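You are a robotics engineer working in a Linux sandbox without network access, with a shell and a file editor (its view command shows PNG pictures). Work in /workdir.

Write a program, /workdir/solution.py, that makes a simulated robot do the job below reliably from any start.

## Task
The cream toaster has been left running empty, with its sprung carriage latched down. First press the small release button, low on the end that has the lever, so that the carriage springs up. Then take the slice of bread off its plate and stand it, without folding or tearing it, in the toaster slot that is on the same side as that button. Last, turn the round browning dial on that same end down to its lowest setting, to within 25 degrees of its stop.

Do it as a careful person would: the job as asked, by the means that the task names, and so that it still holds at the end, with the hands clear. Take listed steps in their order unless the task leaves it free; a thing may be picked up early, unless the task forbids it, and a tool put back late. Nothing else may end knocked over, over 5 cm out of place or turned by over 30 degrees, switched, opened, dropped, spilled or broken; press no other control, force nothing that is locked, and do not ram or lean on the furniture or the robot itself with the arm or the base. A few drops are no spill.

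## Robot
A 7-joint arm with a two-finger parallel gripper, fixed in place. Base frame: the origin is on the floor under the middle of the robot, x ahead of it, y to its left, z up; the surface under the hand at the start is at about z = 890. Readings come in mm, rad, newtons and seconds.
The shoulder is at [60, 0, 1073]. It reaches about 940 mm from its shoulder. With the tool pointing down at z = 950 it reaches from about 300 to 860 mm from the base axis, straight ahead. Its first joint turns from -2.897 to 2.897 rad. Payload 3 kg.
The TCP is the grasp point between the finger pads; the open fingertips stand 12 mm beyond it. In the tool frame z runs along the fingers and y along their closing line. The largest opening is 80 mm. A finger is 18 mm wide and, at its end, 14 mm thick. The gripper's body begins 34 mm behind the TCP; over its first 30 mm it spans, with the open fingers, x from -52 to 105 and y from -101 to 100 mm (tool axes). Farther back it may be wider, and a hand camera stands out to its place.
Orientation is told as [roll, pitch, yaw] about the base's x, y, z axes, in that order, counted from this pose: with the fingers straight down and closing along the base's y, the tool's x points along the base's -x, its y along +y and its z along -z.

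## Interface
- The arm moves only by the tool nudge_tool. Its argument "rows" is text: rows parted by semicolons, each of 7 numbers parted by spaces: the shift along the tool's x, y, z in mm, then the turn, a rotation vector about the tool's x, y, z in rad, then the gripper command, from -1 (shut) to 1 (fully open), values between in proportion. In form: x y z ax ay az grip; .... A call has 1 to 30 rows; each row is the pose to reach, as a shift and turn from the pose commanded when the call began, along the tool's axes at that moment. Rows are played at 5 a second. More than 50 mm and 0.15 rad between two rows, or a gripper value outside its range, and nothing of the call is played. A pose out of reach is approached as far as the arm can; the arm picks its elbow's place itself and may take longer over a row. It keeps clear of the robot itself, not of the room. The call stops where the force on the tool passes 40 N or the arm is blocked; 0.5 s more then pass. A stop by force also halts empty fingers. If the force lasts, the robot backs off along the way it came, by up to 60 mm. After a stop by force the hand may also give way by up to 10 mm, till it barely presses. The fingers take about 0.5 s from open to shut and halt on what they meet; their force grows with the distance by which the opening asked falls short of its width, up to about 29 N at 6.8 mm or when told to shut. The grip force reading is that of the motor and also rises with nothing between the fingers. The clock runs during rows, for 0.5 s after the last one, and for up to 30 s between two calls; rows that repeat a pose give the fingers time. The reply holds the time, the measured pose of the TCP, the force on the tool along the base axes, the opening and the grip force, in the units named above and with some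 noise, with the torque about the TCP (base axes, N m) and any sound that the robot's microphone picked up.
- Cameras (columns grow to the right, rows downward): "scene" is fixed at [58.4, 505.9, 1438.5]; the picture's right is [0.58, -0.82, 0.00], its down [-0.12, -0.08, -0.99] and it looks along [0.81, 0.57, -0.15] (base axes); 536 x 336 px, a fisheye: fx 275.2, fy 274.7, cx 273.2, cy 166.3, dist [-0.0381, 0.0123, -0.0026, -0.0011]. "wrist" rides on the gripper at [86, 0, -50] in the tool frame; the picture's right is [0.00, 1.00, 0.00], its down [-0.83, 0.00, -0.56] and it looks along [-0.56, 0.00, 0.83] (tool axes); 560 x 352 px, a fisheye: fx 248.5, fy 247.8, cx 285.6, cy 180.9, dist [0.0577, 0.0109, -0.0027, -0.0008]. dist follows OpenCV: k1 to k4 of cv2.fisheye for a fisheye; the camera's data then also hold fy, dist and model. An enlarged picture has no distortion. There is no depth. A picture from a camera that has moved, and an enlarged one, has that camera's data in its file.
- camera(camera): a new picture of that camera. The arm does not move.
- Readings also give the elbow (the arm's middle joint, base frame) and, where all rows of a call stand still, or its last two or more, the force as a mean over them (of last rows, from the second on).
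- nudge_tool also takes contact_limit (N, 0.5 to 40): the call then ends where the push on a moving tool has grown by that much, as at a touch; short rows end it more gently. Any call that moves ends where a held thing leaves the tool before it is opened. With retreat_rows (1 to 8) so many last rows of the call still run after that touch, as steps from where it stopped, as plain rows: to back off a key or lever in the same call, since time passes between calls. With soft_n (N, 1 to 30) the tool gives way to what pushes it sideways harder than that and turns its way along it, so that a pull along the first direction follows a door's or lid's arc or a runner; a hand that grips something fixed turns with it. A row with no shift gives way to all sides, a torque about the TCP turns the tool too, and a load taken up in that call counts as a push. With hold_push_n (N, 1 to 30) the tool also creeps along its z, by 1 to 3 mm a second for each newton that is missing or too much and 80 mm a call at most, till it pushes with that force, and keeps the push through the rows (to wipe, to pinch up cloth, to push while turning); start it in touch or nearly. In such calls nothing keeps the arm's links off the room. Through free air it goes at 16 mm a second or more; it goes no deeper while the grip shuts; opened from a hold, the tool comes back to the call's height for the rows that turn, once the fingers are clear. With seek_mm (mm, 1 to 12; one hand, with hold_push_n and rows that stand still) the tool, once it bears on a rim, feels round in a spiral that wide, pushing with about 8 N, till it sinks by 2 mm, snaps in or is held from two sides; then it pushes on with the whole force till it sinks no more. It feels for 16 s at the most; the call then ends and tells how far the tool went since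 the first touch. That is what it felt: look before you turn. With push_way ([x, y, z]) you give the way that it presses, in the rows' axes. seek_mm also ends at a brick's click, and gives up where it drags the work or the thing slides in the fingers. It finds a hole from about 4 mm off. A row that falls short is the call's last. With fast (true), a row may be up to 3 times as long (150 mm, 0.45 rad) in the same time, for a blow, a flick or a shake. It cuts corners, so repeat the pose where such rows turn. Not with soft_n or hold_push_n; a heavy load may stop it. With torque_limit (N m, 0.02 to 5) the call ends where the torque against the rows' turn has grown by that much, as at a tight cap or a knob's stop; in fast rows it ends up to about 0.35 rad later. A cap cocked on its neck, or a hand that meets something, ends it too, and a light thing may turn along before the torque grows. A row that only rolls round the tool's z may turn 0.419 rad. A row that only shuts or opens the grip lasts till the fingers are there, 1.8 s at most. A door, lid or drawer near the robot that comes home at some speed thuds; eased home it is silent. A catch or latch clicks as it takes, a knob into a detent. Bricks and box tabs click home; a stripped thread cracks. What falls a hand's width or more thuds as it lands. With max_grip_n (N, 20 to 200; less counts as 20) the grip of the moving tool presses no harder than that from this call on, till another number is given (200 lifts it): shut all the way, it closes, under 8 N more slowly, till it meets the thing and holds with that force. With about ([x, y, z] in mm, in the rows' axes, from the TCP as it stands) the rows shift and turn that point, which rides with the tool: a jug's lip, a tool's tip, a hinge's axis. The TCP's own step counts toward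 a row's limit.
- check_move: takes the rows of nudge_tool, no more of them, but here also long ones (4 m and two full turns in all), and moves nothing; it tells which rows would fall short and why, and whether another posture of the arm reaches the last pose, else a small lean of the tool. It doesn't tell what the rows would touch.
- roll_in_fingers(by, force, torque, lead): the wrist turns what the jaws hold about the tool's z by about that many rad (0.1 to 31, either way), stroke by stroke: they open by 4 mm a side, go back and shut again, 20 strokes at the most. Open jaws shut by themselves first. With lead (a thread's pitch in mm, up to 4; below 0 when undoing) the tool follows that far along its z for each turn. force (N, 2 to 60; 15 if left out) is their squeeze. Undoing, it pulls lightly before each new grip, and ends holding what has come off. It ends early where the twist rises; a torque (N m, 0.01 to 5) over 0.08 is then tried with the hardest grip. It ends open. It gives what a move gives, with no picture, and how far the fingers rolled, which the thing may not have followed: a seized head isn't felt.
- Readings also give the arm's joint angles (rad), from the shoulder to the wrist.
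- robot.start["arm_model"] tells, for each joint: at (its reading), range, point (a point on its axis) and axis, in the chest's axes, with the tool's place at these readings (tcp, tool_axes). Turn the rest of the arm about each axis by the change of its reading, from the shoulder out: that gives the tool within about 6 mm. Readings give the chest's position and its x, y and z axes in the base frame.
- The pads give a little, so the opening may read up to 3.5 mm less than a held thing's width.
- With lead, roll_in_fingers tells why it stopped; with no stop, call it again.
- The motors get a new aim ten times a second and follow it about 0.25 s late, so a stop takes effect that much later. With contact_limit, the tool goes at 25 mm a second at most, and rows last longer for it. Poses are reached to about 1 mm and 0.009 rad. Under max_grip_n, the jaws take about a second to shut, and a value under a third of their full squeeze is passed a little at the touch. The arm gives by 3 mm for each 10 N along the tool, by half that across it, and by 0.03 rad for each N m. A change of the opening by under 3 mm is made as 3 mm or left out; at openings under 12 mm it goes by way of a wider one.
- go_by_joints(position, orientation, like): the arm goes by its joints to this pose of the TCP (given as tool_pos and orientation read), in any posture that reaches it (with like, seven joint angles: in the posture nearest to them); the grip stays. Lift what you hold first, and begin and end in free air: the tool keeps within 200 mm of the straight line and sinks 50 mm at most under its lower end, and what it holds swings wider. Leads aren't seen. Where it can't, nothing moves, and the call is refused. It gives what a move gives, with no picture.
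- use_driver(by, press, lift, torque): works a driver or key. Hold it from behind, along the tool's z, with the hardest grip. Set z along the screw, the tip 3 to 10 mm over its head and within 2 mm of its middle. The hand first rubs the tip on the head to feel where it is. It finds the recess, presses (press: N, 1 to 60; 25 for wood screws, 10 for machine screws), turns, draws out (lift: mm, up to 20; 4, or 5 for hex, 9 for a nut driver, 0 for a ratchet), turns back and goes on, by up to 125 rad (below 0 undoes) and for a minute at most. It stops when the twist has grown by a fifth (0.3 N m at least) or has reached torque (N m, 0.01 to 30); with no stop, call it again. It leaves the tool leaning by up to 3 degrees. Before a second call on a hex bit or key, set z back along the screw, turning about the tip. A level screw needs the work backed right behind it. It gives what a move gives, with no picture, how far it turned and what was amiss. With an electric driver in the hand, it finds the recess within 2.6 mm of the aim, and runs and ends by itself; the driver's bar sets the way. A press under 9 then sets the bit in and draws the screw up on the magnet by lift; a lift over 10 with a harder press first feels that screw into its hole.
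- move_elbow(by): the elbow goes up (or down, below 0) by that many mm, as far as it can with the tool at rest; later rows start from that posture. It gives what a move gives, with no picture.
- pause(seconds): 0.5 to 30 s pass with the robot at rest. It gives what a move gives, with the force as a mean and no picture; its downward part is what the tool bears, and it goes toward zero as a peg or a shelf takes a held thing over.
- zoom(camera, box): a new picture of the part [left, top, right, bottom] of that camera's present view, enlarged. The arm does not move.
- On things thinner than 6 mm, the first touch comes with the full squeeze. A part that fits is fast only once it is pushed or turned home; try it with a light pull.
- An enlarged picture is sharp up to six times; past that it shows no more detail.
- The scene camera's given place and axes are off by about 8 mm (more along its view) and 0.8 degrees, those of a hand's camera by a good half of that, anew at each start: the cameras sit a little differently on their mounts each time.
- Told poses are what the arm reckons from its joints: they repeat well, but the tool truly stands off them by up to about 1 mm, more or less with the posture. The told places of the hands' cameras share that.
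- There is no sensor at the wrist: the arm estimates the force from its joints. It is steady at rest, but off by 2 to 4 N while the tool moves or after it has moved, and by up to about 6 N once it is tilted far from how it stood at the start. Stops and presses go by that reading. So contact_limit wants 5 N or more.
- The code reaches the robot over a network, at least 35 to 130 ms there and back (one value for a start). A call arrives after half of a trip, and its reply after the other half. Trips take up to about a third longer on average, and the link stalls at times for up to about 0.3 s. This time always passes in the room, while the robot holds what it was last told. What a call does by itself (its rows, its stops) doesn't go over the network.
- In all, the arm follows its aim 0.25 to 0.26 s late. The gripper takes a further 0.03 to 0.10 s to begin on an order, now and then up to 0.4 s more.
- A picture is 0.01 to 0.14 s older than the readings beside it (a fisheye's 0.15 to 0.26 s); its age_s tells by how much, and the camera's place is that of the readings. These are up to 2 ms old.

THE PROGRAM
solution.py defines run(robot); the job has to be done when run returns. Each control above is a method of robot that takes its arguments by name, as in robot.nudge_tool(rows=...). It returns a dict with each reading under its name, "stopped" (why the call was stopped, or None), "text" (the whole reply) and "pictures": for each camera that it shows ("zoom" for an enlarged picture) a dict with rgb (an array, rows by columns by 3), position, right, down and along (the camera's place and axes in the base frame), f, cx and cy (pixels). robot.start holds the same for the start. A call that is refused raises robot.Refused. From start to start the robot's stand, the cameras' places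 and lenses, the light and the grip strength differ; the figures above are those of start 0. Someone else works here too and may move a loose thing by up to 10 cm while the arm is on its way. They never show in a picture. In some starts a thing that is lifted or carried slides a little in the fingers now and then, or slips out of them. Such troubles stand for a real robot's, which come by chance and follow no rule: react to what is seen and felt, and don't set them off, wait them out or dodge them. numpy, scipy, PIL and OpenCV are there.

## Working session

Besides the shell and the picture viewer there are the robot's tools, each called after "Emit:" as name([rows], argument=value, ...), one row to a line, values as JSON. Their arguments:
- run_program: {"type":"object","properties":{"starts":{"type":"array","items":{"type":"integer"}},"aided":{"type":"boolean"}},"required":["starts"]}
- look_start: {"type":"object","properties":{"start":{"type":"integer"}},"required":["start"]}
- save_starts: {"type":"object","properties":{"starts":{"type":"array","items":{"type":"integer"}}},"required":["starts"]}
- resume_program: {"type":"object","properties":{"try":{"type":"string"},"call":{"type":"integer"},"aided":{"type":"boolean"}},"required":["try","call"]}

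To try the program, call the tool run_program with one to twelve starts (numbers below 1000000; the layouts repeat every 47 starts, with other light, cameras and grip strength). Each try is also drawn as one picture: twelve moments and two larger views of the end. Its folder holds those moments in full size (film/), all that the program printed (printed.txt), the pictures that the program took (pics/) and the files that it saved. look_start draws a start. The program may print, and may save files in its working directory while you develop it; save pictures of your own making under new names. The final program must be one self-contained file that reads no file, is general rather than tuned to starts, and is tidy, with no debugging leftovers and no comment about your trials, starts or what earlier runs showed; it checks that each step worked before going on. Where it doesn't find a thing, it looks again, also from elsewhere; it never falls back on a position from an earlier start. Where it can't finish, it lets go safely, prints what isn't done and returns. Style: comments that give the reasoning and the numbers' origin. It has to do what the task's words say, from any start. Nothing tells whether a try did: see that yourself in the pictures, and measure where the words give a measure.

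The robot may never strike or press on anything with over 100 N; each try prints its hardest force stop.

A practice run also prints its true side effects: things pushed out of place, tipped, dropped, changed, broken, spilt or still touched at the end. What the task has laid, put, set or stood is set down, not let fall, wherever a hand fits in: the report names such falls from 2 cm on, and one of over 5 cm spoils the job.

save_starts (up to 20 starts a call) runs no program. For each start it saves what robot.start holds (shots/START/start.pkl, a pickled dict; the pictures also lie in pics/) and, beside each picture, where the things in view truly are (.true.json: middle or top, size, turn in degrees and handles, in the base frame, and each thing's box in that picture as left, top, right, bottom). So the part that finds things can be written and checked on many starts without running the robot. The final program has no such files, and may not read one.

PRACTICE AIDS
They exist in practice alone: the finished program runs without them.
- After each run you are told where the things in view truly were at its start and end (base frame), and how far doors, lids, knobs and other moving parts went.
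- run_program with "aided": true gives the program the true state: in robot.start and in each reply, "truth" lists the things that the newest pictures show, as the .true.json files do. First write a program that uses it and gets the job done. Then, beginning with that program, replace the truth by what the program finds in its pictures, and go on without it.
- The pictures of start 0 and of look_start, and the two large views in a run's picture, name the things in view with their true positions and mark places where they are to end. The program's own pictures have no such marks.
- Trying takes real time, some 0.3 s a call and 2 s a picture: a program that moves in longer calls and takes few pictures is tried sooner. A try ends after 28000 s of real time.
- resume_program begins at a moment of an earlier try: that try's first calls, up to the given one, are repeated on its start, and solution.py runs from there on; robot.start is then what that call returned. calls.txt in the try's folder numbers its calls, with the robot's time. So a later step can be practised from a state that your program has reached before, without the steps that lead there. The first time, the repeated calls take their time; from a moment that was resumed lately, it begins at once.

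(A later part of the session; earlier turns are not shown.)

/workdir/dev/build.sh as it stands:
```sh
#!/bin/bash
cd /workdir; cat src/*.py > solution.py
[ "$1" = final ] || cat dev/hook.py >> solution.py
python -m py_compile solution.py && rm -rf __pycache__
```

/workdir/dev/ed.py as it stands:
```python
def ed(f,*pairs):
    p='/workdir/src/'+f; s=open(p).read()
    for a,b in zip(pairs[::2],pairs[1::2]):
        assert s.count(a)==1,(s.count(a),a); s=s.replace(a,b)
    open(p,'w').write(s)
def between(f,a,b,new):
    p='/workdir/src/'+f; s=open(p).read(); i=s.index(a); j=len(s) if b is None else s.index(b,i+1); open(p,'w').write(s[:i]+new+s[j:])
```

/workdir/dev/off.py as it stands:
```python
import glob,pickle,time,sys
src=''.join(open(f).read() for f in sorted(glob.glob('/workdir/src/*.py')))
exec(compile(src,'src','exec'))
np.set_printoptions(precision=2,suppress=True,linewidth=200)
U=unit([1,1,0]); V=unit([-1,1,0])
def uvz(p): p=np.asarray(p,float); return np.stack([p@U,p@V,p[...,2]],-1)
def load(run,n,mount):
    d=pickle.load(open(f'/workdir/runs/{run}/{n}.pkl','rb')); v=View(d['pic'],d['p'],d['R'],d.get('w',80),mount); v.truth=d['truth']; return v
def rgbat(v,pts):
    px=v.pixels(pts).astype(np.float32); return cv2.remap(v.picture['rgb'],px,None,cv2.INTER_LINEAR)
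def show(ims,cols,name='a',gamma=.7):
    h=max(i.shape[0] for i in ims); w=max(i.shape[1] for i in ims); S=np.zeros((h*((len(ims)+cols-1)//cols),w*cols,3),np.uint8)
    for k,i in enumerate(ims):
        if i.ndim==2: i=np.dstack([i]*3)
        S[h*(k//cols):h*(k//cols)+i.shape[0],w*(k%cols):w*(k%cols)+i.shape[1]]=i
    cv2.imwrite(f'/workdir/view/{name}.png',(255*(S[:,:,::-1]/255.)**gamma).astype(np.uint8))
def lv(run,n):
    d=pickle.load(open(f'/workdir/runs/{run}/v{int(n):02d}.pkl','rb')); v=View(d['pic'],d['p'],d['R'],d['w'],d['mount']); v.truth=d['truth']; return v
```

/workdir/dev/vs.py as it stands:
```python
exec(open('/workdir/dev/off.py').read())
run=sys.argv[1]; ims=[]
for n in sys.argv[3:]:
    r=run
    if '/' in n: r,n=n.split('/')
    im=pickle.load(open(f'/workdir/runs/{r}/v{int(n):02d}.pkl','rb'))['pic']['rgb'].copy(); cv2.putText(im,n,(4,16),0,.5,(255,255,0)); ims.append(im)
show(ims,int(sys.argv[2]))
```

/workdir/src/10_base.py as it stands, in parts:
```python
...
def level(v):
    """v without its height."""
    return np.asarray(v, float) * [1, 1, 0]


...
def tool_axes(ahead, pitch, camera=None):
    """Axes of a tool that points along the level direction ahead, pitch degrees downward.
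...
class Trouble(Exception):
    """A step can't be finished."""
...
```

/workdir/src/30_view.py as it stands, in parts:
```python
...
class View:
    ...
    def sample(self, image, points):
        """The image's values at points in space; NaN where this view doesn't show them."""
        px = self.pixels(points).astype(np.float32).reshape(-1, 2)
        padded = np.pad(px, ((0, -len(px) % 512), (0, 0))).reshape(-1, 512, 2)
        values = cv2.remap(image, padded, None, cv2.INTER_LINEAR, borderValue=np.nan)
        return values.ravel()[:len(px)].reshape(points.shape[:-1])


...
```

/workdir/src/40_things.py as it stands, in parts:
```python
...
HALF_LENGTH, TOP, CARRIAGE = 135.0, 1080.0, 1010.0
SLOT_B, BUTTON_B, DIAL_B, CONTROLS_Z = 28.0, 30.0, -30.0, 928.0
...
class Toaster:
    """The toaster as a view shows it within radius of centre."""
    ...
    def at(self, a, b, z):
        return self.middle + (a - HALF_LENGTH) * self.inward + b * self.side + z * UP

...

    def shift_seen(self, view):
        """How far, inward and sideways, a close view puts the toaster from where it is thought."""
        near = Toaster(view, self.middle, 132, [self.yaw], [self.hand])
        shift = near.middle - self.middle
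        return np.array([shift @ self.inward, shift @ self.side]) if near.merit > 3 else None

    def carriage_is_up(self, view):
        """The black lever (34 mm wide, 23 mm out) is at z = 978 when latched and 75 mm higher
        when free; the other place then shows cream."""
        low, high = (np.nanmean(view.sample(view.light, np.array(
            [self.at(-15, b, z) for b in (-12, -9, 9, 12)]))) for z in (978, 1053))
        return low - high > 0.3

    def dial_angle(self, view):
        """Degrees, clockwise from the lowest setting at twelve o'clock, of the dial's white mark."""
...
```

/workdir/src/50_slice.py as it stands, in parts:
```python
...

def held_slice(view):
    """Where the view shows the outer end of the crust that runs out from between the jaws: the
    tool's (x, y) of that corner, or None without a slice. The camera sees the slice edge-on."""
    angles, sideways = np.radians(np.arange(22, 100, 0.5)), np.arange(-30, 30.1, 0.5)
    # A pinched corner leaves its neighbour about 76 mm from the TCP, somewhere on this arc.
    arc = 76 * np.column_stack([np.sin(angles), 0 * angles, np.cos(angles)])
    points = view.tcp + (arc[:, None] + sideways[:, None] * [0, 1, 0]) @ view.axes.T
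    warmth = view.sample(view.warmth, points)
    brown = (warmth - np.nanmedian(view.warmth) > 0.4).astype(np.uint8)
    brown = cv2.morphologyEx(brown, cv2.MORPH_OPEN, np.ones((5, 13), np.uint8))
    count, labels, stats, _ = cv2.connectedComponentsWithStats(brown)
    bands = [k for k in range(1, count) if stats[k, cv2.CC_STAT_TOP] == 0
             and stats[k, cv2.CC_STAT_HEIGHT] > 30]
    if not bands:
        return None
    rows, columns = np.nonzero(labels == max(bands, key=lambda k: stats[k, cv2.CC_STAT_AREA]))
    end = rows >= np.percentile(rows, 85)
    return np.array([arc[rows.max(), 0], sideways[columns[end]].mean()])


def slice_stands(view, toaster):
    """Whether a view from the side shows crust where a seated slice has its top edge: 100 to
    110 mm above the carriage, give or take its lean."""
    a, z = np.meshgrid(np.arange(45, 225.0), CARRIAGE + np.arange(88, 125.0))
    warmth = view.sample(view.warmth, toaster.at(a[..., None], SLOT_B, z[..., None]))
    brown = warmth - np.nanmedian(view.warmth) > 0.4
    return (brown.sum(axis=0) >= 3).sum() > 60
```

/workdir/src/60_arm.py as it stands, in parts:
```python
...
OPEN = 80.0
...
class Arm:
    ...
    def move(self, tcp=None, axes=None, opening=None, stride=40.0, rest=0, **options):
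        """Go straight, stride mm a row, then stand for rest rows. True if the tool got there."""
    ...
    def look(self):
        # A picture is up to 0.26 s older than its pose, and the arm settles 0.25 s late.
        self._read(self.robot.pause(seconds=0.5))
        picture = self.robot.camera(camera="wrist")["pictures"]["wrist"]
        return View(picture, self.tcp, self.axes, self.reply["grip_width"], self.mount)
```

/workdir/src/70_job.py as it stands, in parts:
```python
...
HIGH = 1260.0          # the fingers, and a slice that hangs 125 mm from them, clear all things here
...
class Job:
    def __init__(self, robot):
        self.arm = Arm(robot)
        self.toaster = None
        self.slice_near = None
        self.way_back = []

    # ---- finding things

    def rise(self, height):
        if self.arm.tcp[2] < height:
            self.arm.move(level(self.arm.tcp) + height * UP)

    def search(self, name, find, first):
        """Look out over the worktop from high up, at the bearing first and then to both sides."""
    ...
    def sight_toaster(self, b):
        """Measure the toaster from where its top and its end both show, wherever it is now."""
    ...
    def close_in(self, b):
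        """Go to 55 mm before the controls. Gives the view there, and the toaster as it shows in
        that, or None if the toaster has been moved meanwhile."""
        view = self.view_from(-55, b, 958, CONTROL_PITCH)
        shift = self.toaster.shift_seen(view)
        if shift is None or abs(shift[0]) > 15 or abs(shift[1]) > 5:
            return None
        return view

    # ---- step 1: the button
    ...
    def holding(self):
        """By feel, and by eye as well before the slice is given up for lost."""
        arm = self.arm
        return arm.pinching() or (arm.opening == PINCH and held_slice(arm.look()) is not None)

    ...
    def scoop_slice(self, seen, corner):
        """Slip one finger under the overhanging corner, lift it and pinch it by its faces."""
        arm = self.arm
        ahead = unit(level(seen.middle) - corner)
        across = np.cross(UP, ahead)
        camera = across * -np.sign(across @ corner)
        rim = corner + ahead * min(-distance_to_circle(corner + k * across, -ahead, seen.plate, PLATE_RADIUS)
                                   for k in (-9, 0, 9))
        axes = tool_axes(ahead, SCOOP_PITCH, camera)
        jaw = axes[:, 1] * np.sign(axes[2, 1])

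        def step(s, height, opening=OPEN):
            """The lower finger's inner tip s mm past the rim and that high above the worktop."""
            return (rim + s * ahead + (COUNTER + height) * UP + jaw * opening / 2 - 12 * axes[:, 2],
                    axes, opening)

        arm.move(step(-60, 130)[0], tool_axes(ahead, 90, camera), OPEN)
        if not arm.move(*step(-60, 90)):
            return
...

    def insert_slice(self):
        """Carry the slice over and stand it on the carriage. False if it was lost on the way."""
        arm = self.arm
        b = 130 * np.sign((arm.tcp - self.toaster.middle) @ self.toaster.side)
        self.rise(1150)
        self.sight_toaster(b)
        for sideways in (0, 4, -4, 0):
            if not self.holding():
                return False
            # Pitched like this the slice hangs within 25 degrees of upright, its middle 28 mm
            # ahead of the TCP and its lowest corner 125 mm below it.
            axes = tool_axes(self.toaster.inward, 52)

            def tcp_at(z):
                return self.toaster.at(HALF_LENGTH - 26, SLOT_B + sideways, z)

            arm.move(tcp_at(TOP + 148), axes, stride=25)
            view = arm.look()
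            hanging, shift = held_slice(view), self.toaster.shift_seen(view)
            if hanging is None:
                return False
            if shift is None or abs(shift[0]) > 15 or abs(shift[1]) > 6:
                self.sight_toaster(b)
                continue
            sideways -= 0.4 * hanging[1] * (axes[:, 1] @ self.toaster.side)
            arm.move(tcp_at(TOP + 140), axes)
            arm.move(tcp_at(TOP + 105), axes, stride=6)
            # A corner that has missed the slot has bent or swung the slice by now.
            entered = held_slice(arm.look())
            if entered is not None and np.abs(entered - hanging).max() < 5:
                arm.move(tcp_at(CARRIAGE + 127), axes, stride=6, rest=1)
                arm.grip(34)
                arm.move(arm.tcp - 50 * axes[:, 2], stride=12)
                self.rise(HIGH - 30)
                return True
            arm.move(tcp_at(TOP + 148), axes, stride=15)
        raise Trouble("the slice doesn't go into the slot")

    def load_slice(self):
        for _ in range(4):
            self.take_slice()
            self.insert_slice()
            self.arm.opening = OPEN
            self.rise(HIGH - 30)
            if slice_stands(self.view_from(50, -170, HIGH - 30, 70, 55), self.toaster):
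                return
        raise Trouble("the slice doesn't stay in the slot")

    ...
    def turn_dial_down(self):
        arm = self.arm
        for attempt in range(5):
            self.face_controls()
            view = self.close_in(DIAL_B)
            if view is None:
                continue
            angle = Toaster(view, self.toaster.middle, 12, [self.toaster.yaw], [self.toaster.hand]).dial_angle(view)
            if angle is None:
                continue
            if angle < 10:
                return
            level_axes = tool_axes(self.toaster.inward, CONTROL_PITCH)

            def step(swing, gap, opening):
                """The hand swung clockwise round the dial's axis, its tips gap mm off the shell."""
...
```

```bash
cd /workdir
cat > dev/sum.py <<'E'
import sys,glob,re
for d in sorted(glob.glob('/workdir/runs/%s*'%sys.argv[1])):
    try: L=open(d+'/log.txt').read().split('\n')
    except Exception: continue
    out=[]
    for l in L:
        l=re.sub(r'\s+',' ',l); t=l.split(' ')[0]
        if 'SHORT' in l: out.append('\n   '+l[:130]+'\n  ')
        elif ' ! ' in l and 'click' not in l and 'pop' not in l: out.append('[%s %s]'%(t,re.sub(r'; the commanded.*one|stopped in |\[\] |the held thing | the tool','',l.split('! ')[1])[:90]))
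        elif 'pop' in l: out.append('pop')
        elif 'push_slice' in l: out.append('push'+re.findall(r'float64\((\d+)',l)[-1])
        elif 'scoop_slice' in l: out.append('scoop('+l.split(' w ')[1]+')')
        elif 'held_slice' in l: out.append('h'+re.search(r'held_slice (None|\[.*?\])',l).group(1).replace('[ ','['))
        elif 'slice_stands' in l: out.append('stands '+l.split()[2])
        elif 'dial_angle' in l: out.append('dial '+l.split()[2])
        elif ' Slice ' in l: m=re.search(r'q (\S+) \[(\S+), (\S+), .*yaw (\d+) plate (None)?',l); out.append('S%s(%d,%d,%s%s)'%(m[1][1:],float(m[2]),float(m[3]),m[4],' off' if m[5] else ''))
        elif ' Toaster ' in l: m=re.search(r'merit (\S+)',l); out.append('T%.0f'%float(m[1]))
    print(d.split('/')[-1],' '.join(out))
E
python dev/sum.py 017; for s in 5 6 7 8; do grep -B1 slice_stands runs/017_start$s/log.txt | head -1 | sed "s/.* v\([0-9]*\) .*/017_start$s\/\1/"; done > /tmp/l; python dev/vs.py x 2 $(cat /tmp/l); grep held_slice runs/017*/log.txt | cut -c6-160
```

```text
017_start5 T14 T16 T17 T19 T16 pop T18 S.56(478,-187,57) S.79(479,-189,57) S.89(480,-190,57) push68 S.76(436,-244,54) scoop(4.1 gf 2.7) T17 h[75. -2.9] T7 h[75.3 -2.9] stands True T18 T16 T16 dial 94.0 T19 T16 T16 dial 6.0
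017_start6 T4 T18 T17 T18 T19 T15 pop T19 S.59(526,-137,57) S.84(527,-139,57) S.87(529,-140,57) push68 S.78(487,-191,51) scoop(3.9 gf 3.2) T18 h[75.3 -2.8] T6 h[75.4 -2.8] stands True T18 T16 T16 dial 102.0 T19 T16 T16 dial 0.0
017_start7 T24 T18 T19 T19 T14 pop T20 S.47(430,-138,58) S.92(430,-139,57) S.92(430,-140,57) push68 S.88(388,-191,57) scoop(3.2 gf 4.3) T20 h[75. -3.7] T5 T20 h[75. -3.5] T6 T20 h[75. -3.6] T4 h[75. -3.5] stands True T20 T14 T14 dial 98.0 T20 T14 T14 dial -2.0
017_start8 T20 T19 T18 T19 T16 pop T19 S.60(478,-235,57) S.84(479,-237,57) S.87(478,-239,57) push68 S.80(439,-288,51) scoop(3.6 gf 3.2) T19 h[75. 1.3] T6 T19 h[75. 1.] T6 h[75. 1.] stands True T19 T16 T16 dial 96.0 T19 T16 T16 dial 2.0
017_start5/log.txt:99     held_slice [75.  -2.9] [[-52.0, -5.0, 75.0], [-52.0, 8.0, 75.0], [71.0, -1.0, 25.0], [70.0, -12.0, 26.0], [11.0, -2.0, 56.0]]
017_start5/log.txt:103     held_slice [75.3 -2.9] [[-52.0, -3.0, 76.0], [-51.0, 9.0, 76.0], [70.0, -1.0, 25.0], [69.0, -13.0, 26.0], [11.0, -1.0, 55.0]]
017_start6/log.txt:111     held_slice [75.3 -2.8] [[-53.0, -2.0, 79.0], [-52.0, 10.0, 79.0], [69.0, 2.0, 27.0], [68.0, -10.0, 27.0], [10.0, -1.0, 57.0]]
017_start6/log.txt:114     held_slice [75.4 -2.8] [[-52.0, -1.0, 80.0], [-52.0, 11.0, 79.0], [70.0, 2.0, 26.0], [69.0, -10.0, 27.0], [10.0, -0.0, 57.0]]
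017_start7/log.txt:98     held_slice [75.  -3.7] [[-53.0, -9.0, 75.0], [-53.0, 3.0, 76.0], [69.0, 3.0, 26.0], [68.0, -8.0, 25.0], [9.0, -3.0, 55.0]]
017_start7/log.txt:105     held_slice [75.  -3.5] [[-54.0, -6.0, 76.0], [-54.0, 5.0, 75.0], [68.0, 3.0, 25.0], [68.0, -9.0, 25.0], [9.0, -1.0, 55.0]]
017_start7/log.txt:112     held_slice [75.  -3.6] [[-54.0, -7.0, 75.0], [-53.0, 6.0, 76.0], [69.0, 3.0, 25.0], [68.0, -9.0, 25.0], [9.0, -2.0, 55.0]]
017_start7/log.txt:116     held_slice [75.  -3.5] [[-53.0, -8.0, 76.0], [-53.0, 5.0, 76.0], [68.0, 3.0, 24.0], [68.0, -8.0, 24.0], [9.0, -2.0, 54.0]]
017_start8/log.txt:105     held_slice [75.   1.3] [[-52.0, 1.0, 80.0], [68.0, 6.0, 27.0], [68.0, -5.0, 27.0], [-52.0, -11.0, 79.0], [10.0, -2.0, 58.0]]
017_start8/log.txt:113     held_slice [75.  1.] [[-52.0, 4.0, 80.0], [68.0, 6.0, 26.0], [69.0, -6.0, 26.0], [-52.0, -8.0, 80.0], [10.0, -1.0, 58.0]]
017_start8/log.txt:117     held_slice [75.  1.] [[-52.0, -7.0, 80.0], [-52.0, 5.0, 80.0], [68.0, 5.0, 27.0], [68.0, -6.0, 27.0], [10.0, -1.0, 57.0]]
```

View /workdir/view/a.png

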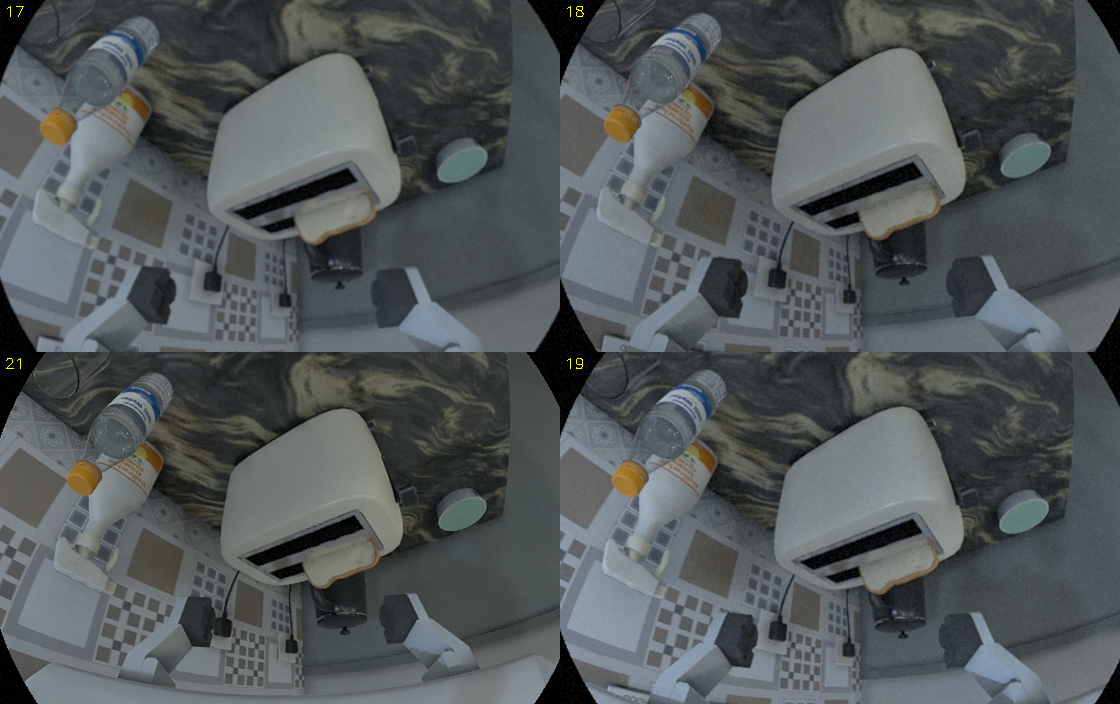

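```bash
cd /workdir && python - <<'E'
exec(open('/workdir/dev/ed.py').read())
between('50_slice.py','def held_slice','def slice_stands','''def held_slice(view):
    """The camera sees a held slice edge-on, as a band of crust that runs out from the jaws to the
    next corner. Gives the tool's (x, y) of the band's end at tool z = 28, or None without one."""
    y, x = np.meshgrid(np.arange(-30, 30.1, 0.5), np.arange(22, 90, 0.5))
    warmth = view.sample(view.warmth, view.tcp + np.dstack([x, y, 0 * x + 28]) @ view.axes.T)
    brown = (warmth - np.nanmedian(view.warmth) > 0.4).astype(np.uint8)
    brown = cv2.morphologyEx(brown, cv2.MORPH_OPEN, np.ones((5, 13), np.uint8))
    count, labels, stats, _ = cv2.connectedComponentsWithStats(brown)
    bands = [k for k in range(1, count) if stats[k, cv2.CC_STAT_TOP] == 0
             and stats[k, cv2.CC_STAT_HEIGHT] > 40]
    if not bands:
        return None
    band = labels == max(bands, key=lambda k: stats[k, cv2.CC_STAT_AREA])
    end = x[band].max()
    return np.array([end, y[band & (x > end - 8)].mean()])


''')
between('40_things.py','    def shift_seen','    def carriage_is_up','''    def nearby(self, view):
        """The best fit in a close view that starts from this pose and keeps its yaw."""
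        return Toaster(view, self.middle, 0, [self.yaw], [self.hand])

    def seems_unmoved(self, view):
        """Close views judge the toaster's place well across it, but poorly along it."""
        near = self.nearby(view)
        shift = near.middle - self.middle
        return near.contrast > 0.3 and abs(shift @ self.side) < 5 and abs(shift @ self.inward) < 20

''')
ed('70_job.py','''        shift = self.toaster.shift_seen(view)
        if shift is None or abs(shift[0]) > 15 or abs(shift[1]) > 5:
            return None
        return view
''','''        return view if self.toaster.seems_unmoved(view) else None
''','''Gives the view there, and the toaster as it shows in
        that, or None if the toaster has been moved meanwhile."""''','''Gives the view there, or None if the toaster has been
        moved meanwhile."""''',
'Toaster(view, self.toaster.middle, 12, [self.toaster.yaw], [self.toaster.hand]).dial_angle(view)','self.toaster.nearby(view).dial_angle(view)')
E
cat > dev/t8.py <<'E'
exec(open('/workdir/dev/off.py').read())
import re
for run in ('015_start3','015_start4','017_start5','017_start6','017_start7','017_start8'):
    L=open(f'/workdir/runs/{run}/log.txt').read().split('\n')
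    for i,l in enumerate(L):
        if 'held_slice' in l:
            v=lv(run,L[i-1].split()[1][1:]); t=v.truth['slice of bread']; o=np.array(v.truth['toaster browning dial']['pivot'])
            T=Toaster.__new__(Toaster); T.middle=level(o)+135*U+30*V; T.yaw=45.; T.hand=1; T.inward=U; T.side=V; n=T.nearby(v)
            print(run,held_slice(v),uvz(np.array(t['centre'])-v.tcp),uvz(n.middle-T.middle)[:2],'%.2f'%n.contrast)
E
python dev/t8.py
```

```text
015_start3 [ 82.   -10.46] [ 26.02   0.28 -64.8 ] [-10.25  -0.35] 0.49
015_start3 [83.5  -9.92] [ 26.23  -0.92 -64.9 ] [-0.35 -0.21] 0.45
015_start4 [81.5 -3.7] [ 26.94  -2.47 -63.2 ] [-2.47  0.21] 0.47
015_start4 [81.5  -5.11] [ 26.87  -2.12 -63.  ] [-1.98  0.  ] 0.44
017_start5 [76.5  -6.88] [ 25.74  -1.7  -50.4 ] [-10.47   0.57] 0.53
017_start5 [77.   -6.67] [ 25.39  -1.06 -50.  ] [-1.56 -0.28] 0.40
017_start6 [76.5  -3.86] [ 27.29  -1.41 -51.6 ] [-3.32 -0.64] 0.50
017_start6 [76.5  -3.97] [ 27.15  -0.28 -51.4 ] [-0.07  0.78] 0.44
017_start7 [76.5  -2.78] [ 26.52  -2.76 -49.3 ] [-9.19  0.99] 0.38
017_start7 [76.   -2.56] [ 26.45  -1.27 -48.7 ] [-10.18   0.99] 0.41
017_start7 [76.   -2.75] [ 26.52  -2.19 -49.4 ] [-7.85  1.2 ] 0.39
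017_start7 [76.   -2.38] [ 26.38  -2.47 -48.5 ] [-0.78  1.06] 0.35
017_start8 [77.    1.62] [ 27.58  -2.26 -52.3 ] [-8.27  2.62] 0.42
017_start8 [77.    1.22] [ 27.72  -1.84 -52.  ] [-1.77  2.62] 0.37
017_start8 [76.5   1.18] [ 26.66  -1.34 -51.8 ] [-10.04   2.69] 0.37
```

```bash
cd /workdir && python - <<'E'
exec(open('/workdir/dev/ed.py').read())
between('70_job.py','    def insert_slice','    def load_slice','''    def insert_slice(self):
        """Carry the slice over and stand it on the carriage, unless it is lost on the way."""
        arm = self.arm
        side = 130 * np.sign((arm.tcp - self.toaster.middle) @ self.toaster.side)
        self.rise(1150)
        self.sight_toaster(side)
        for dodge in (0, 4, -4, 0):
            if not self.holding():
                return
            # At this pitch the camera clears the toaster's top, and the slice hangs 25 degrees off
            # upright with its middle 26 mm ahead of the TCP. It will roll back onto its edge, so it
            # goes in 6 mm past the slot's middle. It stays bent some 3 mm toward the finger that
            # lifted it.
            axes = tool_axes(self.toaster.inward, 52)
            sideways = (3 + dodge) * self.upper_jaw * axes[:, 1]

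            def tcp_at(z):
                return self.toaster.at(HALF_LENGTH - 20, SLOT_B, z) + sideways

            arm.move(tcp_at(TOP + 155), axes, stride=25)
            view = arm.look()
            hanging = held_slice(view)
            if hanging is None:
                return
            if not self.toaster.seems_unmoved(view):
                before = self.toaster
                self.sight_toaster(side)
                if np.linalg.norm(self.toaster.middle - before.middle) > 4:
                    continue
                arm.move(tcp_at(TOP + 155), axes, stride=25)
            # The further out of the jaws the slice is, the further out its next corner shows.
            hang = np.clip(110 + 2.4 * (hanging[0] - 76.5), 105, 140)
            arm.move(tcp_at(TOP + hang + 8), axes, stride=15)
            arm.move(tcp_at(TOP + hang - 22), axes, stride=6)
            # A corner that has missed the slot has bent or swung the slice by now.
            entered = held_slice(arm.look())
            if entered is not None and np.abs(entered - hanging).max() < 6:
                arm.move(tcp_at(CARRIAGE + hang + 2), axes, stride=6, rest=1)
                arm.move(opening=34, rest=3)
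                arm.move(arm.tcp - 50 * axes[:, 2], stride=12)
                return
            arm.move(tcp_at(TOP + 155), axes, stride=15)
        raise Trouble("the slice doesn't go into the slot")

''')
ed('70_job.py','''        jaw = axes[:, 1] * np.sign(axes[2, 1])
''','''        self.upper_jaw = np.sign(axes[2, 1])
        jaw = self.upper_jaw * axes[:, 1]
''','''        self.way_back = []
''','''        self.way_back = []
        self.upper_jaw = 1
''','''            self.arm.opening = OPEN
            self.rise(HIGH - 30)
''','''            self.rise(HIGH - 30)
            self.arm.opening = OPEN
''')
E
dev/build.sh
```

```text
(no output)
```

Emit:
run_program(starts=[9,10,11,12,13,14,15,16,17,18])

```text
start 9: the program ran to its end; ended at 163 s after 111 calls; force stops 0; side effects: none; picture: runs/018_start9/film.png
truly, at the start (base frame, mm): toaster cancel button middle [378.0, 562.0, 928.0], slid to -0.0 (shut 0.0, open 2.0); slice of bread middle [509.0, 240.0, 903.0]; toaster browning dial middle [418.0, 517.0, 928.0], turned to 100.0 degrees (shut 0.0, open 250.0); side plate middle [509.0, 240.0, 900.0], turned -45.0 degrees; sandwich pack cover middle [722.0, 348.0, 939.0], turned -51.0 degrees; lid middle [757.0, 516.0, 1100.0], turned -45.0 degrees; toaster lever middle [474.0, 616.0, 941.0], slid to 75.2 (shut 0.0, open 76.0); ham sandwich middle [724.0, 350.0, 916.0]; toaster middle [496.0, 638.0, 985.0], turned -45.0 degrees
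truly, at the end (base frame, mm): toaster cancel button middle [379.0, 561.0, 928.0], slid to -0.0 (shut 0.0, open 2.0); slice of bread middle [456.0, 645.0, 1060.0]; toaster browning dial middle [419.0, 516.0, 928.0], turned to 0.0 degrees (shut 0.0, open 250.0); toaster lever middle [475.0, 615.0, 1016.0], slid to -0.0 (shut 0.0, open 76.0); toaster middle [497.0, 637.0, 985.0], turned -45.0 degrees; side plate middle [509.0, 240.0, 900.0], turned -45.0 degrees; dish paste tub middle [99.0, 665.0, 908.0], turned -45.0 degrees; kettle switch middle [326.0, 782.0, 928.0], turned to 0.0 degrees (shut 0.0, open 14.0); lid middle [757.0, 516.0, 1100.0], turned -45.0 degrees
truly, parts that move: toaster cancel button slides from 0 (shut) to 2 (open) mm: -0 at the start, -0 to 0.6 on the way, -0 at the end; toaster browning dial turns from 0 (shut) to 250 (open) degrees: 100 at the start, 0 to 100 on the way, 0 at the end; toaster lever slides from 0 (shut) to 76 (open) mm: 75.2 at the start, -0 to 75.4 on the way, -0 at the end; kettle lid turns from 0 (shut) to 82 (open) degrees: -0 at the start, -0 to -0 on the way, -0 at the end; kettle switch turns from 0 (shut) to 14 (open) degrees: 0 at the start, 0 to 0 on the way, 0 at the end; top drawer slides from 0 (shut) to 380 (open) mm: 0 at the start, 0 to 0 on the way, 0 at the end; worktop light switch turns from -9 (shut) to 9 (open) degrees: 9 at the start, 9 to 9 on the way, 9 at the end; spray bottle trigger turns from 0 (shut) to 20 (open) degrees: -0 at the start, -0 to -0 on the way, -0 at the end

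start 10: the program ran to its end; ended at 154 s after 114 calls; force stops 0; side effects: none; picture: runs/018_start10/film.png
truly, at the start (base frame, mm): toaster cancel button middle [308.0, 562.0, 928.0], slid to -0.0 (shut 0.0, open 2.0); slice of bread middle [438.0, 240.0, 903.0]; left toaster slot top [406.0, 658.0, 935.0], turned 45.0 degrees; toaster browning dial middle [348.0, 517.0, 928.0], turned to 100.0 degrees (shut 0.0, open 250.0); toaster middle [426.0, 638.0, 985.0], turned -45.0 degrees; toaster lever middle [404.0, 616.0, 941.0], slid to 75.2 (shut 0.0, open 76.0); kettle switch middle [255.0, 782.0, 928.0], turned to 0.0 degrees (shut 0.0, open 14.0); side plate middle [438.0, 240.0, 900.0], turned -45.0 degrees; dish paste tub middle [28.0, 665.0, 908.0], turned -45.0 degrees; lid middle [686.0, 516.0, 1100.0], turned -45.0 degrees; kettle middle [306.0, 867.0, 1004.0], turned -45.0 degrees; still water bottle middle [686.0, 516.0, 996.0], turned -45.0 degrees; sandwich pack cover middle [651.0, 348.0, 939.0], turned -51.0 degrees
truly, at the end (base frame, mm): toaster cancel button middle [307.0, 563.0, 928.0], slid to -0.0 (shut 0.0, open 2.0); slice of bread middle [385.0, 647.0, 1060.0]; left toaster slot top [406.0, 658.0, 1010.0], turned 45.0 degrees; toaster browning dial middle [347.0, 518.0, 928.0], turned to 0.0 degrees (shut 0.0, open 250.0); toaster lever middle [403.0, 616.0, 1016.0], slid to -0.0 (shut 0.0, open 76.0); toaster middle [425.0, 638.0, 985.0], turned -45.0 degrees; side plate middle [438.0, 240.0, 900.0], turned -45.0 degrees; dish paste tub middle [28.0, 665.0, 908.0], turned -45.0 degrees; kettle switch middle [255.0, 782.0, 928.0], turned to 0.0 degrees (shut 0.0, open 14.0); lid middle [686.0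, 516.0, 1100.0], turned -45.0 degrees
truly, parts that move: toaster cancel button slides from 0 (shut) to 2 (open) mm: -0 at the start, -0 to 1.6 on the way, -0 at the end; toaster browning dial turns from 0 (shut) to 250 (open) degrees: 100 at the start, 0 to 100.3 on the way, 0 at the end; toaster lever slides from 0 (shut) to 76 (open) mm: 75.2 at the start, -0 to 75.4 on the way, -0 at the end; kettle switch turns from 0 (shut) to 14 (open) degrees: 0 at the start, 0 to 0 on the way, 0 at the end; kettle lid turns from 0 (shut) to 82 (open) degrees: -0 at the start, -0 to -0 on the way, -0 at the end; top drawer slides from 0 (shut) to 380 (open) mm: 0 at the start, 0 to 0 on the way, 0 at the end; worktop light switch turns from -9 (shut) to 9 (open) degrees: 9 at the start, 9 to 9 on the way, 9 at the end; spray bottle trigger turns from 0 (shut) to 20 (open) degrees: -0 at the start, -0 to -0 on the way, -0 at the end

start 11: the program ran to its end; ended at 176 s after 118 calls; force stops 0; side effects: none; picture: runs/018_start11/film.png
truly, at the start (base frame, mm): slice of bread middle [473.0, 204.0, 903.0]; toaster browning dial middle [383.0, 482.0, 928.0], turned to 100.0 degrees (shut 0.0, open 250.0); dish paste tub middle [64.0, 629.0, 908.0], turned -45.0 degrees
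truly, at the end (base frame, mm): toaster cancel button middle [343.0, 528.0, 928.0], slid to -0.0 (shut 0.0, open 2.0); slice of bread middle [429.0, 602.0, 1060.0]; toaster browning dial middle [382.0, 483.0, 928.0], turned to 0.0 degrees (shut 0.0, open 250.0); toaster lever middle [439.0, 581.0, 1016.0], slid to -0.0 (shut 0.0, open 76.0); toaster middle [461.0, 603.0, 985.0], turned -45.0 degrees; side plate middle [474.0, 205.0, 900.0], turned -45.0 degrees; dish paste tub middle [64.0, 629.0, 908.0], turned -45.0 degrees; kettle switch middle [291.0, 747.0, 928.0], turned to 0.0 degrees (shut 0.0, open 14.0); lid middle [721.0, 481.0, 1100.0], turned -45.0 degrees
truly, parts that move: toaster browning dial turns from 0 (shut) to 250 (open) degrees: 100 at the start, -0 to 100 on the way, 0 at the end; toaster cancel button slides from 0 (shut) to 2 (open) mm: -0 at the start, -0 to 1.2 on the way, -0 at the end; toaster lever slides from 0 (shut) to 76 (open) mm: 75.2 at the start, -0 to 75.4 on the way, -0 at the end; kettle lid turns from 0 (shut) to 82 (open) degrees: -0 at the start, -0 to -0 on the way, -0 at the end; kettle switch turns from 0 (shut) to 14 (open) degrees: 0 at the start, 0 to 0 on the way, 0 at the end; top drawer slides from 0 (shut) to 380 (open) mm: 0 at the start, 0 to 0 on the way, 0 at the end; worktop light switch turns from -9 (shut) to 9 (open) degrees: 9 at the start, 9 to 9 on the way, 9 at the end; spray bottle trigger turns from 0 (shut) to 20 (open) degrees: -0 at the start, -0 to -0 on the way, -0 at the end

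start 12: the program ran to its end; ended at 173 s after 130 calls; force stops 0; side effects: none; picture: runs/018_start12/film.png
truly, at the start (base frame, mm): toaster cancel button middle [343.0, 598.0, 928.0], slid to -0.0 (shut 0.0, open 2.0); slice of bread middle [473.0, 275.0, 903.0]; toaster browning dial middle [383.0, 553.0, 928.0], turned to 100.0 degrees (shut 0.0, open 250.0); toaster lever middle [439.0, 651.0, 941.0], slid to 75.2 (shut 0.0, open 76.0); toaster middle [461.0, 673.0, 985.0], turned -45.0 degrees; dish paste tub middle [63.0, 700.0, 908.0], turned -45.0 degrees; kettle switch middle [290.0, 817.0, 928.0], turned to 0.0 degrees (shut 0.0, open 14.0); kettle lid middle [322.0, 923.0, 1105.0], turned to -0.0 degrees (shut 0.0, open 82.0); side plate middle [474.0, 276.0, 900.0], turned -45.0 degrees
truly, at the end (base frame, mm): toaster cancel button middle [343.0, 598.0, 928.0], slid to -0.0 (shut 0.0, open 2.0); slice of bread middle [420.0, 681.0, 1060.0]; toaster browning dial middle [383.0, 553.0, 928.0], turned to 0.0 degrees (shut 0.0, open 250.0); toaster lever middle [439.0, 651.0, 1016.0], slid to -0.0 (shut 0.0, open 76.0); toaster middle [461.0, 673.0, 985.0], turned -45.0 degrees; side plate middle [474.0, 276.0, 900.0], turned -45.0 degrees; dish paste tub middle [63.0, 700.0, 908.0], turned -45.0 degrees; kettle switch middle [290.0, 817.0, 928.0], turned to 0.0 degrees (shut 0.0, open 14.0); lid middle [721.0, 552.0, 1100.0], turned -45.0 degrees
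truly, parts that move: toaster cancel button slides from 0 (shut) to 2 (open) mm: -0 at the start, -0 to 0.9 on the way, -0 at the end; toaster browning dial turns from 0 (shut) to 250 (open) degrees: 100 at the start, -0 to 100 on the way, 0 at the end; toaster lever slides from 0 (shut) to 76 (open) mm: 75.2 at the start, -0 to 75.4 on the way, -0 at the end; kettle switch turns from 0 (shut) to 14 (open) degrees: 0 at the start, 0 to 0 on the way, 0 at the end; kettle lid turns from 0 (shut) to 82 (open) degrees: -0 at the start, -0 to -0 on the way, -0 at the end; top drawer slides from 0 (shut) to 380 (open) mm: 0 at the start, 0 to 0 on the way, 0 at the end; spray bottle trigger turns from 0 (shut) to 20 (open) degrees: -0 at the start, -0 to -0 on the way, -0 at the end; worktop light switch turns from -9 (shut) to 9 (open) degrees: 9 at the start, 9 to 9 on the way, 9 at the end

start 13: the program ran to its end; ended at 163 s after 118 calls; force stops 0; side effects: none; picture: runs/018_start13/film.png
truly, at the start (base frame, mm): slice of bread middle [403.0, 204.0, 903.0]; toaster browning dial middle [312.0, 482.0, 928.0], turned to 100.0 degrees (shut 0.0, open 250.0); dish paste tub middle [-7.0, 629.0, 908.0], turned -45.0 degrees; kettle switch middle [220.0, 747.0, 928.0], turned to 0.0 degrees (shut 0.0, open 14.0)
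truly, at the end (base frame, mm): toaster cancel button middle [272.0, 527.0, 928.0], slid to -0.0 (shut 0.0, open 2.0); slice of bread middle [351.0, 611.0, 1060.0]; toaster browning dial middle [312.0, 482.0, 928.0], turned to 0.0 degrees (shut 0.0, open 250.0); toaster lever middle [368.0, 581.0, 1016.0], slid to -0.0 (shut 0.0, open 76.0); toaster middle [390.0, 603.0, 985.0], turned -45.0 degrees; side plate middle [403.0, 205.0, 900.0], turned -45.0 degrees; dish paste tub middle [-7.0, 629.0, 908.0], turned -45.0 degrees; kettle switch middle [220.0, 747.0, 928.0], turned to 0.0 degrees (shut 0.0, open 14.0); lid middle [650.0, 481.0, 1100.0], turned -45.0 degrees
truly, parts that move: toaster browning dial turns from 0 (shut) to 250 (open) degrees: 100 at the start, -0 to 100.1 on the way, 0 at the end; kettle switch turns from 0 (shut) to 14 (open) degrees: 0 at the start, 0 to 0 on the way, 0 at the end; toaster cancel button slides from 0 (shut) to 2 (open) mm: -0 at the start, -0 to 1.4 on the way, -0 at the end; toaster lever slides from 0 (shut) to 76 (open) mm: 75.2 at the start, -0 to 75.4 on the way, -0 at the end; kettle lid turns from 0 (shut) to 82 (open) degrees: -0 at the start, -0 to -0 on the way, -0 at the end; top drawer slides from 0 (shut) to 380 (open) mm: 0 at the start, 0 to 0 on the way, 0 at the end; worktop light switch turns from -9 (shut) to 9 (open) degrees: 9 at the start, 9 to 9 on the way, 9 at the end; hood light switch turns from -9 (shut) to 9 (open) degrees: 9 at the start, 9 to 9 on the way, 9 at the end

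start 14: the program ran to its end; ended at 163 s after 112 calls; force stops 0; side effects: none; picture: runs/018_start14/film.png
truly, at the start (base frame, mm): toaster cancel button middle [378.0, 492.0, 928.0], slid to -0.0 (shut 0.0, open 2.0); slice of bread middle [509.0, 169.0, 903.0]; toaster browning dial middle [418.0, 447.0, 928.0], turned to 100.0 degrees (shut 0.0, open 250.0); toaster lever middle [474.0, 545.0, 941.0], slid to 75.2 (shut 0.0, open 76.0); toaster middle [496.0, 567.0, 985.0], turned -45.0 degrees; side plate middle [509.0, 170.0, 900.0], turned -45.0 degrees; dish paste tub middle [99.0, 594.0, 908.0], turned -45.0 degrees; kettle switch middle [326.0, 711.0, 928.0], turned to 0.0 degrees (shut 0.0, open 14.0); lid middle [757.0, 445.0, 1100.0], turned -45.0 degrees
truly, at the end (base frame, mm): toaster cancel button middle [379.0, 491.0, 928.0], slid to -0.0 (shut 0.0, open 2.0); slice of bread middle [456.0, 575.0, 1060.0]; toaster browning dial middle [419.0, 446.0, 928.0], turned to 0.7 degrees (shut 0.0, open 250.0); toaster lever middle [475.0, 545.0, 1016.0], slid to -0.0 (shut 0.0, open 76.0); toaster middle [496.0, 567.0, 985.0], turned -45.0 degrees; side plate middle [509.0, 170.0, 900.0], turned -45.0 degrees; dish paste tub middle [99.0, 594.0, 908.0], turned -45.0 degrees; kettle switch middle [326.0, 711.0, 928.0], turned to 0.0 degrees (shut 0.0, open 14.0); lid middle [757.0, 445.0, 1100.0], turned -45.0 degrees
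truly, parts that move: toaster cancel button slides from 0 (shut) to 2 (open) mm: -0 at the start, -0 to 0.9 on the way, -0 at the end; toaster browning dial turns from 0 (shut) to 250 (open) degrees: 100 at the start, 0.7 to 100.1 on the way, 0.7 at the end; toaster lever slides from 0 (shut) to 76 (open) mm: 75.2 at the start, -0 to 75.4 on the way, -0 at the end; kettle switch turns from 0 (shut) to 14 (open) degrees: 0 at the start, 0 to 0 on the way, 0 at the end; kettle lid turns from 0 (shut) to 82 (open) degrees: -0 at the start, -0 to -0 on the way, -0 at the end; top drawer slides from 0 (shut) to 380 (open) mm: 0 at the start, 0 to 0 on the way, 0 at the end; worktop light switch turns from -9 (shut) to 9 (open) degrees: 9 at the start, 9 to 9 on the way, 9 at the end; hood light switch turns from -9 (shut) to 9 (open) degrees: 9 at the start, 9 to 9 on the way, 9 at the end

start 15: the program ran to its end; ended at 152 s after 112 calls; force stops 0; side effects: none; picture: runs/018_start15/film.png
truly, at the start (base frame, mm): toaster cancel button middle [378.0, 562.0, 928.0], slid to -0.0 (shut 0.0, open 2.0); slice of bread middle [509.0, 240.0, 903.0]; left toaster slot top [477.0, 658.0, 935.0], turned 45.0 degrees; toaster browning dial middle [418.0, 517.0, 928.0], turned to 100.0 degrees (shut 0.0, open 250.0); side plate middle [509.0, 240.0, 900.0], turned -45.0 degrees; sandwich pack cover middle [722.0, 348.0, 939.0], turned -51.0 degrees; lid middle [757.0, 516.0, 1100.0], turned -45.0 degrees; ham sandwich middle [724.0, 350.0, 916.0]; sandwich pack middle [725.0, 350.0, 894.0], turned -51.0 degrees; sandwich pack cover middle [797.0, 266.0, 939.0], turned -37.0 degrees; cheese sandwich middle [799.0, 268.0, 915.0]; still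 water bottle middle [757.0, 516.0, 996.0], turned -45.0 degrees; toaster middle [496.0, 638.0, 985.0], turned -45.0 degrees; toaster lever middle [474.0, 616.0, 941.0], slid to 75.2 (shut 0.0, open 76.0); sandwich pack middle [799.0, 269.0, 894.0], turned -37.0 degrees
truly, at the end (base frame, mm): toaster cancel button middle [378.0, 563.0, 928.0], slid to -0.0 (shut 0.0, open 2.0); slice of bread middle [456.0, 647.0, 1060.0]; toaster browning dial middle [418.0, 518.0, 928.0], turned to 0.0 degrees (shut 0.0, open 250.0); toaster lever middle [474.0, 616.0, 1016.0], slid to -0.0 (shut 0.0, open 76.0); toaster middle [496.0, 638.0, 985.0], turned -45.0 degrees; side plate middle [509.0, 240.0, 900.0], turned -45.0 degrees; dish paste tub middle [99.0, 665.0, 908.0], turned -45.0 degrees; kettle switch middle [326.0, 782.0, 928.0], turned to 0.0 degrees (shut 0.0, open 14.0); lid middle [757.0, 516.0, 1100.0], turned -45.0 degrees
truly, parts that move: toaster cancel button slides from 0 (shut) to 2 (open) mm: -0 at the start, -0 to 1.1 on the way, -0 at the end; toaster browning dial turns from 0 (shut) to 250 (open) degrees: 100 at the start, 0 to 100.1 on the way, 0 at the end; toaster lever slides from 0 (shut) to 76 (open) mm: 75.2 at the start, -0 to 75.4 on the way, -0 at the end; kettle lid turns from 0 (shut) to 82 (open) degrees: -0 at the start, -0 to -0 on the way, -0 at the end; kettle switch turns from 0 (shut) to 14 (open) degrees: 0 at the start, 0 to 0 on the way, 0 at the end; top drawer slides from 0 (shut) to 380 (open) mm: 0 at the start, 0 to 0 on the way, 0 at the end; worktop light switch turns from -9 (shut) to 9 (open) degrees: 9 at the start, 9 to 9 on the way, 9 at the end; spray bottle trigger turns from 0 (shut) to 20 (open) degrees: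 -0 at the start, -0 to -0 on the way, -0 at the end

start 16: the program ran to its end; ended at 154 s after 110 calls; force stops 0; side effects: none; picture: runs/018_start16/film.png
truly, at the start (base frame, mm): toaster cancel button middle [308.0, 562.0, 928.0], slid to -0.0 (shut 0.0, open 2.0); slice of bread middle [438.0, 240.0, 903.0]; toaster browning dial middle [347.0, 517.0, 928.0], turned to 100.0 degrees (shut 0.0, open 250.0); toaster lever middle [403.0, 616.0, 941.0], slid to 75.2 (shut 0.0, open 76.0); toaster middle [425.0, 638.0, 985.0], turned -45.0 degrees; dish paste tub middle [28.0, 665.0, 908.0], turned -45.0 degrees; kettle switch middle [255.0, 782.0, 928.0], turned to 0.0 degrees (shut 0.0, open 14.0); side plate middle [438.0, 241.0, 900.0], turned -45.0 degrees; kettle lid middle [287.0, 888.0, 1105.0], turned to -0.0 degrees (shut 0.0, open 82.0)
truly, at the end (base frame, mm): toaster cancel button middle [307.0, 563.0, 928.0], slid to -0.0 (shut 0.0, open 2.0); slice of bread middle [384.0, 646.0, 1060.0]; toaster browning dial middle [347.0, 518.0, 928.0], turned to 0.0 degrees (shut 0.0, open 250.0); toaster lever middle [403.0, 616.0, 1016.0], slid to -0.0 (shut 0.0, open 76.0); toaster middle [425.0, 638.0, 985.0], turned -45.0 degrees; side plate middle [438.0, 241.0, 900.0], turned -45.0 degrees; dish paste tub middle [28.0, 665.0, 908.0], turned -45.0 degrees; kettle switch middle [255.0, 782.0, 928.0], turned to 0.0 degrees (shut 0.0, open 14.0); lid middle [686.0, 516.0, 1100.0], turned -45.0 degrees
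truly, parts that move: toaster cancel button slides from 0 (shut) to 2 (open) mm: -0 at the start, -0 to 1.3 on the way, -0 at the end; toaster browning dial turns from 0 (shut) to 250 (open) degrees: 100 at the start, 0 to 100.2 on the way, 0 at the end; toaster lever slides from 0 (shut) to 76 (open) mm: 75.2 at the start, -0 to 75.2 on the way, -0 at the end; kettle switch turns from 0 (shut) to 14 (open) degrees: 0 at the start, 0 to 0 on the way, 0 at the end; kettle lid turns from 0 (shut) to 82 (open) degrees: -0 at the start, -0 to -0 on the way, -0 at the end; top drawer slides from 0 (shut) to 380 (open) mm: 0 at the start, 0 to 0 on the way, 0 at the end; worktop light switch turns from -9 (shut) to 9 (open) degrees: 9 at the start, 9 to 9 on the way, 9 at the end; hood light switch turns from -9 (shut) to 9 (open) degrees: 9 at the start, 9 to 9 on the way, 9 at the end

start 17: the program ran to its end; ended at 160 s after 114 calls; force stops 0; side effects: none; picture: runs/018_start17/film.png
truly, at the start (base frame, mm): slice of bread middle [473.0, 204.0, 903.0]; toaster browning dial middle [383.0, 482.0, 928.0], turned to 100.0 degrees (shut 0.0, open 250.0); dish paste tub middle [64.0, 629.0, 908.0], turned -45.0 degrees
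truly, at the end (base frame, mm): toaster cancel button middle [344.0, 526.0, 928.0], slid to -0.0 (shut 0.0, open 2.0); slice of bread middle [420.0, 609.0, 1060.0]; toaster browning dial middle [384.0, 481.0, 928.0], turned to 0.0 degrees (shut 0.0, open 250.0); toaster lever middle [440.0, 580.0, 1016.0], slid to -0.0 (shut 0.0, open 76.0); toaster middle [461.0, 602.0, 985.0], turned -45.0 degrees; side plate middle [474.0, 205.0, 900.0], turned -45.0 degrees; dish paste tub middle [64.0, 629.0, 908.0], turned -45.0 degrees; kettle switch middle [291.0, 747.0, 928.0], turned to 0.0 degrees (shut 0.0, open 14.0); lid middle [721.0, 481.0, 1100.0], turned -45.0 degrees
truly, parts that move: toaster browning dial turns from 0 (shut) to 250 (open) degrees: 100 at the start, -0 to 100 on the way, 0 at the end; toaster cancel button slides from 0 (shut) to 2 (open) mm: -0 at the start, -0 to 0.9 on the way, -0 at the end; toaster lever slides from 0 (shut) to 76 (open) mm: 75.2 at the start, -0 to 75.4 on the way, -0 at the end; kettle lid turns from 0 (shut) to 82 (open) degrees: -0 at the start, -0 to -0 on the way, -0 at the end; kettle switch turns from 0 (shut) to 14 (open) degrees: 0 at the start, 0 to 0 on the way, 0 at the end; top drawer slides from 0 (shut) to 380 (open) mm: 0 at the start, 0 to 0 on the way, 0 at the end; worktop light switch turns from -9 (shut) to 9 (open) degrees: 9 at the start, 9 to 9 on the way, 9 at the end; hood light switch turns from -9 (shut) to 9 (open) degrees: 9 at the start, 9 to 9 on the way, 9 at the end

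start 18: the program ran to its end; ended at 159 s after 112 calls; force stops 0; side effects: none; picture: runs/018_start18/film.png
truly, at the start (base frame, mm): toaster cancel button middle [343.0, 598.0, 928.0], slid to -0.0 (shut 0.0, open 2.0); slice of bread middle [473.0, 275.0, 903.0]; toaster browning dial middle [383.0, 553.0, 928.0], turned to 100.0 degrees (shut 0.0, open 250.0); side plate middle [474.0, 276.0, 900.0], turned -45.0 degrees; toaster lever middle [439.0, 651.0, 941.0], slid to 75.2 (shut 0.0, open 76.0); toaster middle [461.0, 673.0, 985.0], turned -45.0 degrees
truly, at the end (base frame, mm): toaster cancel button middle [343.0, 597.0, 928.0], slid to -0.0 (shut 0.0, open 2.0); slice of bread middle [418.0, 680.0, 1060.0]; toaster browning dial middle [383.0, 552.0, 928.0], turned to 0.0 degrees (shut 0.0, open 250.0); toaster lever middle [439.0, 651.0, 1016.0], slid to -0.0 (shut 0.0, open 76.0); toaster middle [461.0, 673.0, 985.0], turned -45.0 degrees; side plate middle [474.0, 276.0, 900.0], turned -45.0 degrees; dish paste tub middle [63.0, 700.0, 908.0], turned -45.0 degrees; kettle switch middle [290.0, 817.0, 928.0], turned to 0.0 degrees (shut 0.0, open 14.0); lid middle [721.0, 552.0, 1100.0], turned -45.0 degrees
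truly, parts that move: toaster cancel button slides from 0 (shut) to 2 (open) mm: -0 at the start, -0 to 0.9 on the way, -0 at the end; toaster browning dial turns from 0 (shut) to 250 (open) degrees: 100 at the start, 0 to 100 on the way, 0 at the end; toaster lever slides from 0 (shut) to 76 (open) mm: 75.2 at the start, -0 to 75.4 on the way, -0 at the end; kettle lid turns from 0 (shut) to 82 (open) degrees: -0 at the start, -0 to -0 on the way, -0 at the end; kettle switch turns from 0 (shut) to 14 (open) degrees: 0 at the start, 0 to 0 on the way, 0 at the end; top drawer slides from 0 (shut) to 380 (open) mm: 0 at the start, 0 to 0 on the way, 0 at the end; hood light switch turns from -9 (shut) to 9 (open) degrees: 9 at the start, 9 to 9 on the way, 9 at the end; worktop light switch turns from -9 (shut) to 9 (open) degrees: 9 at the start, 9 to 9 on the way, 9 at the end
```

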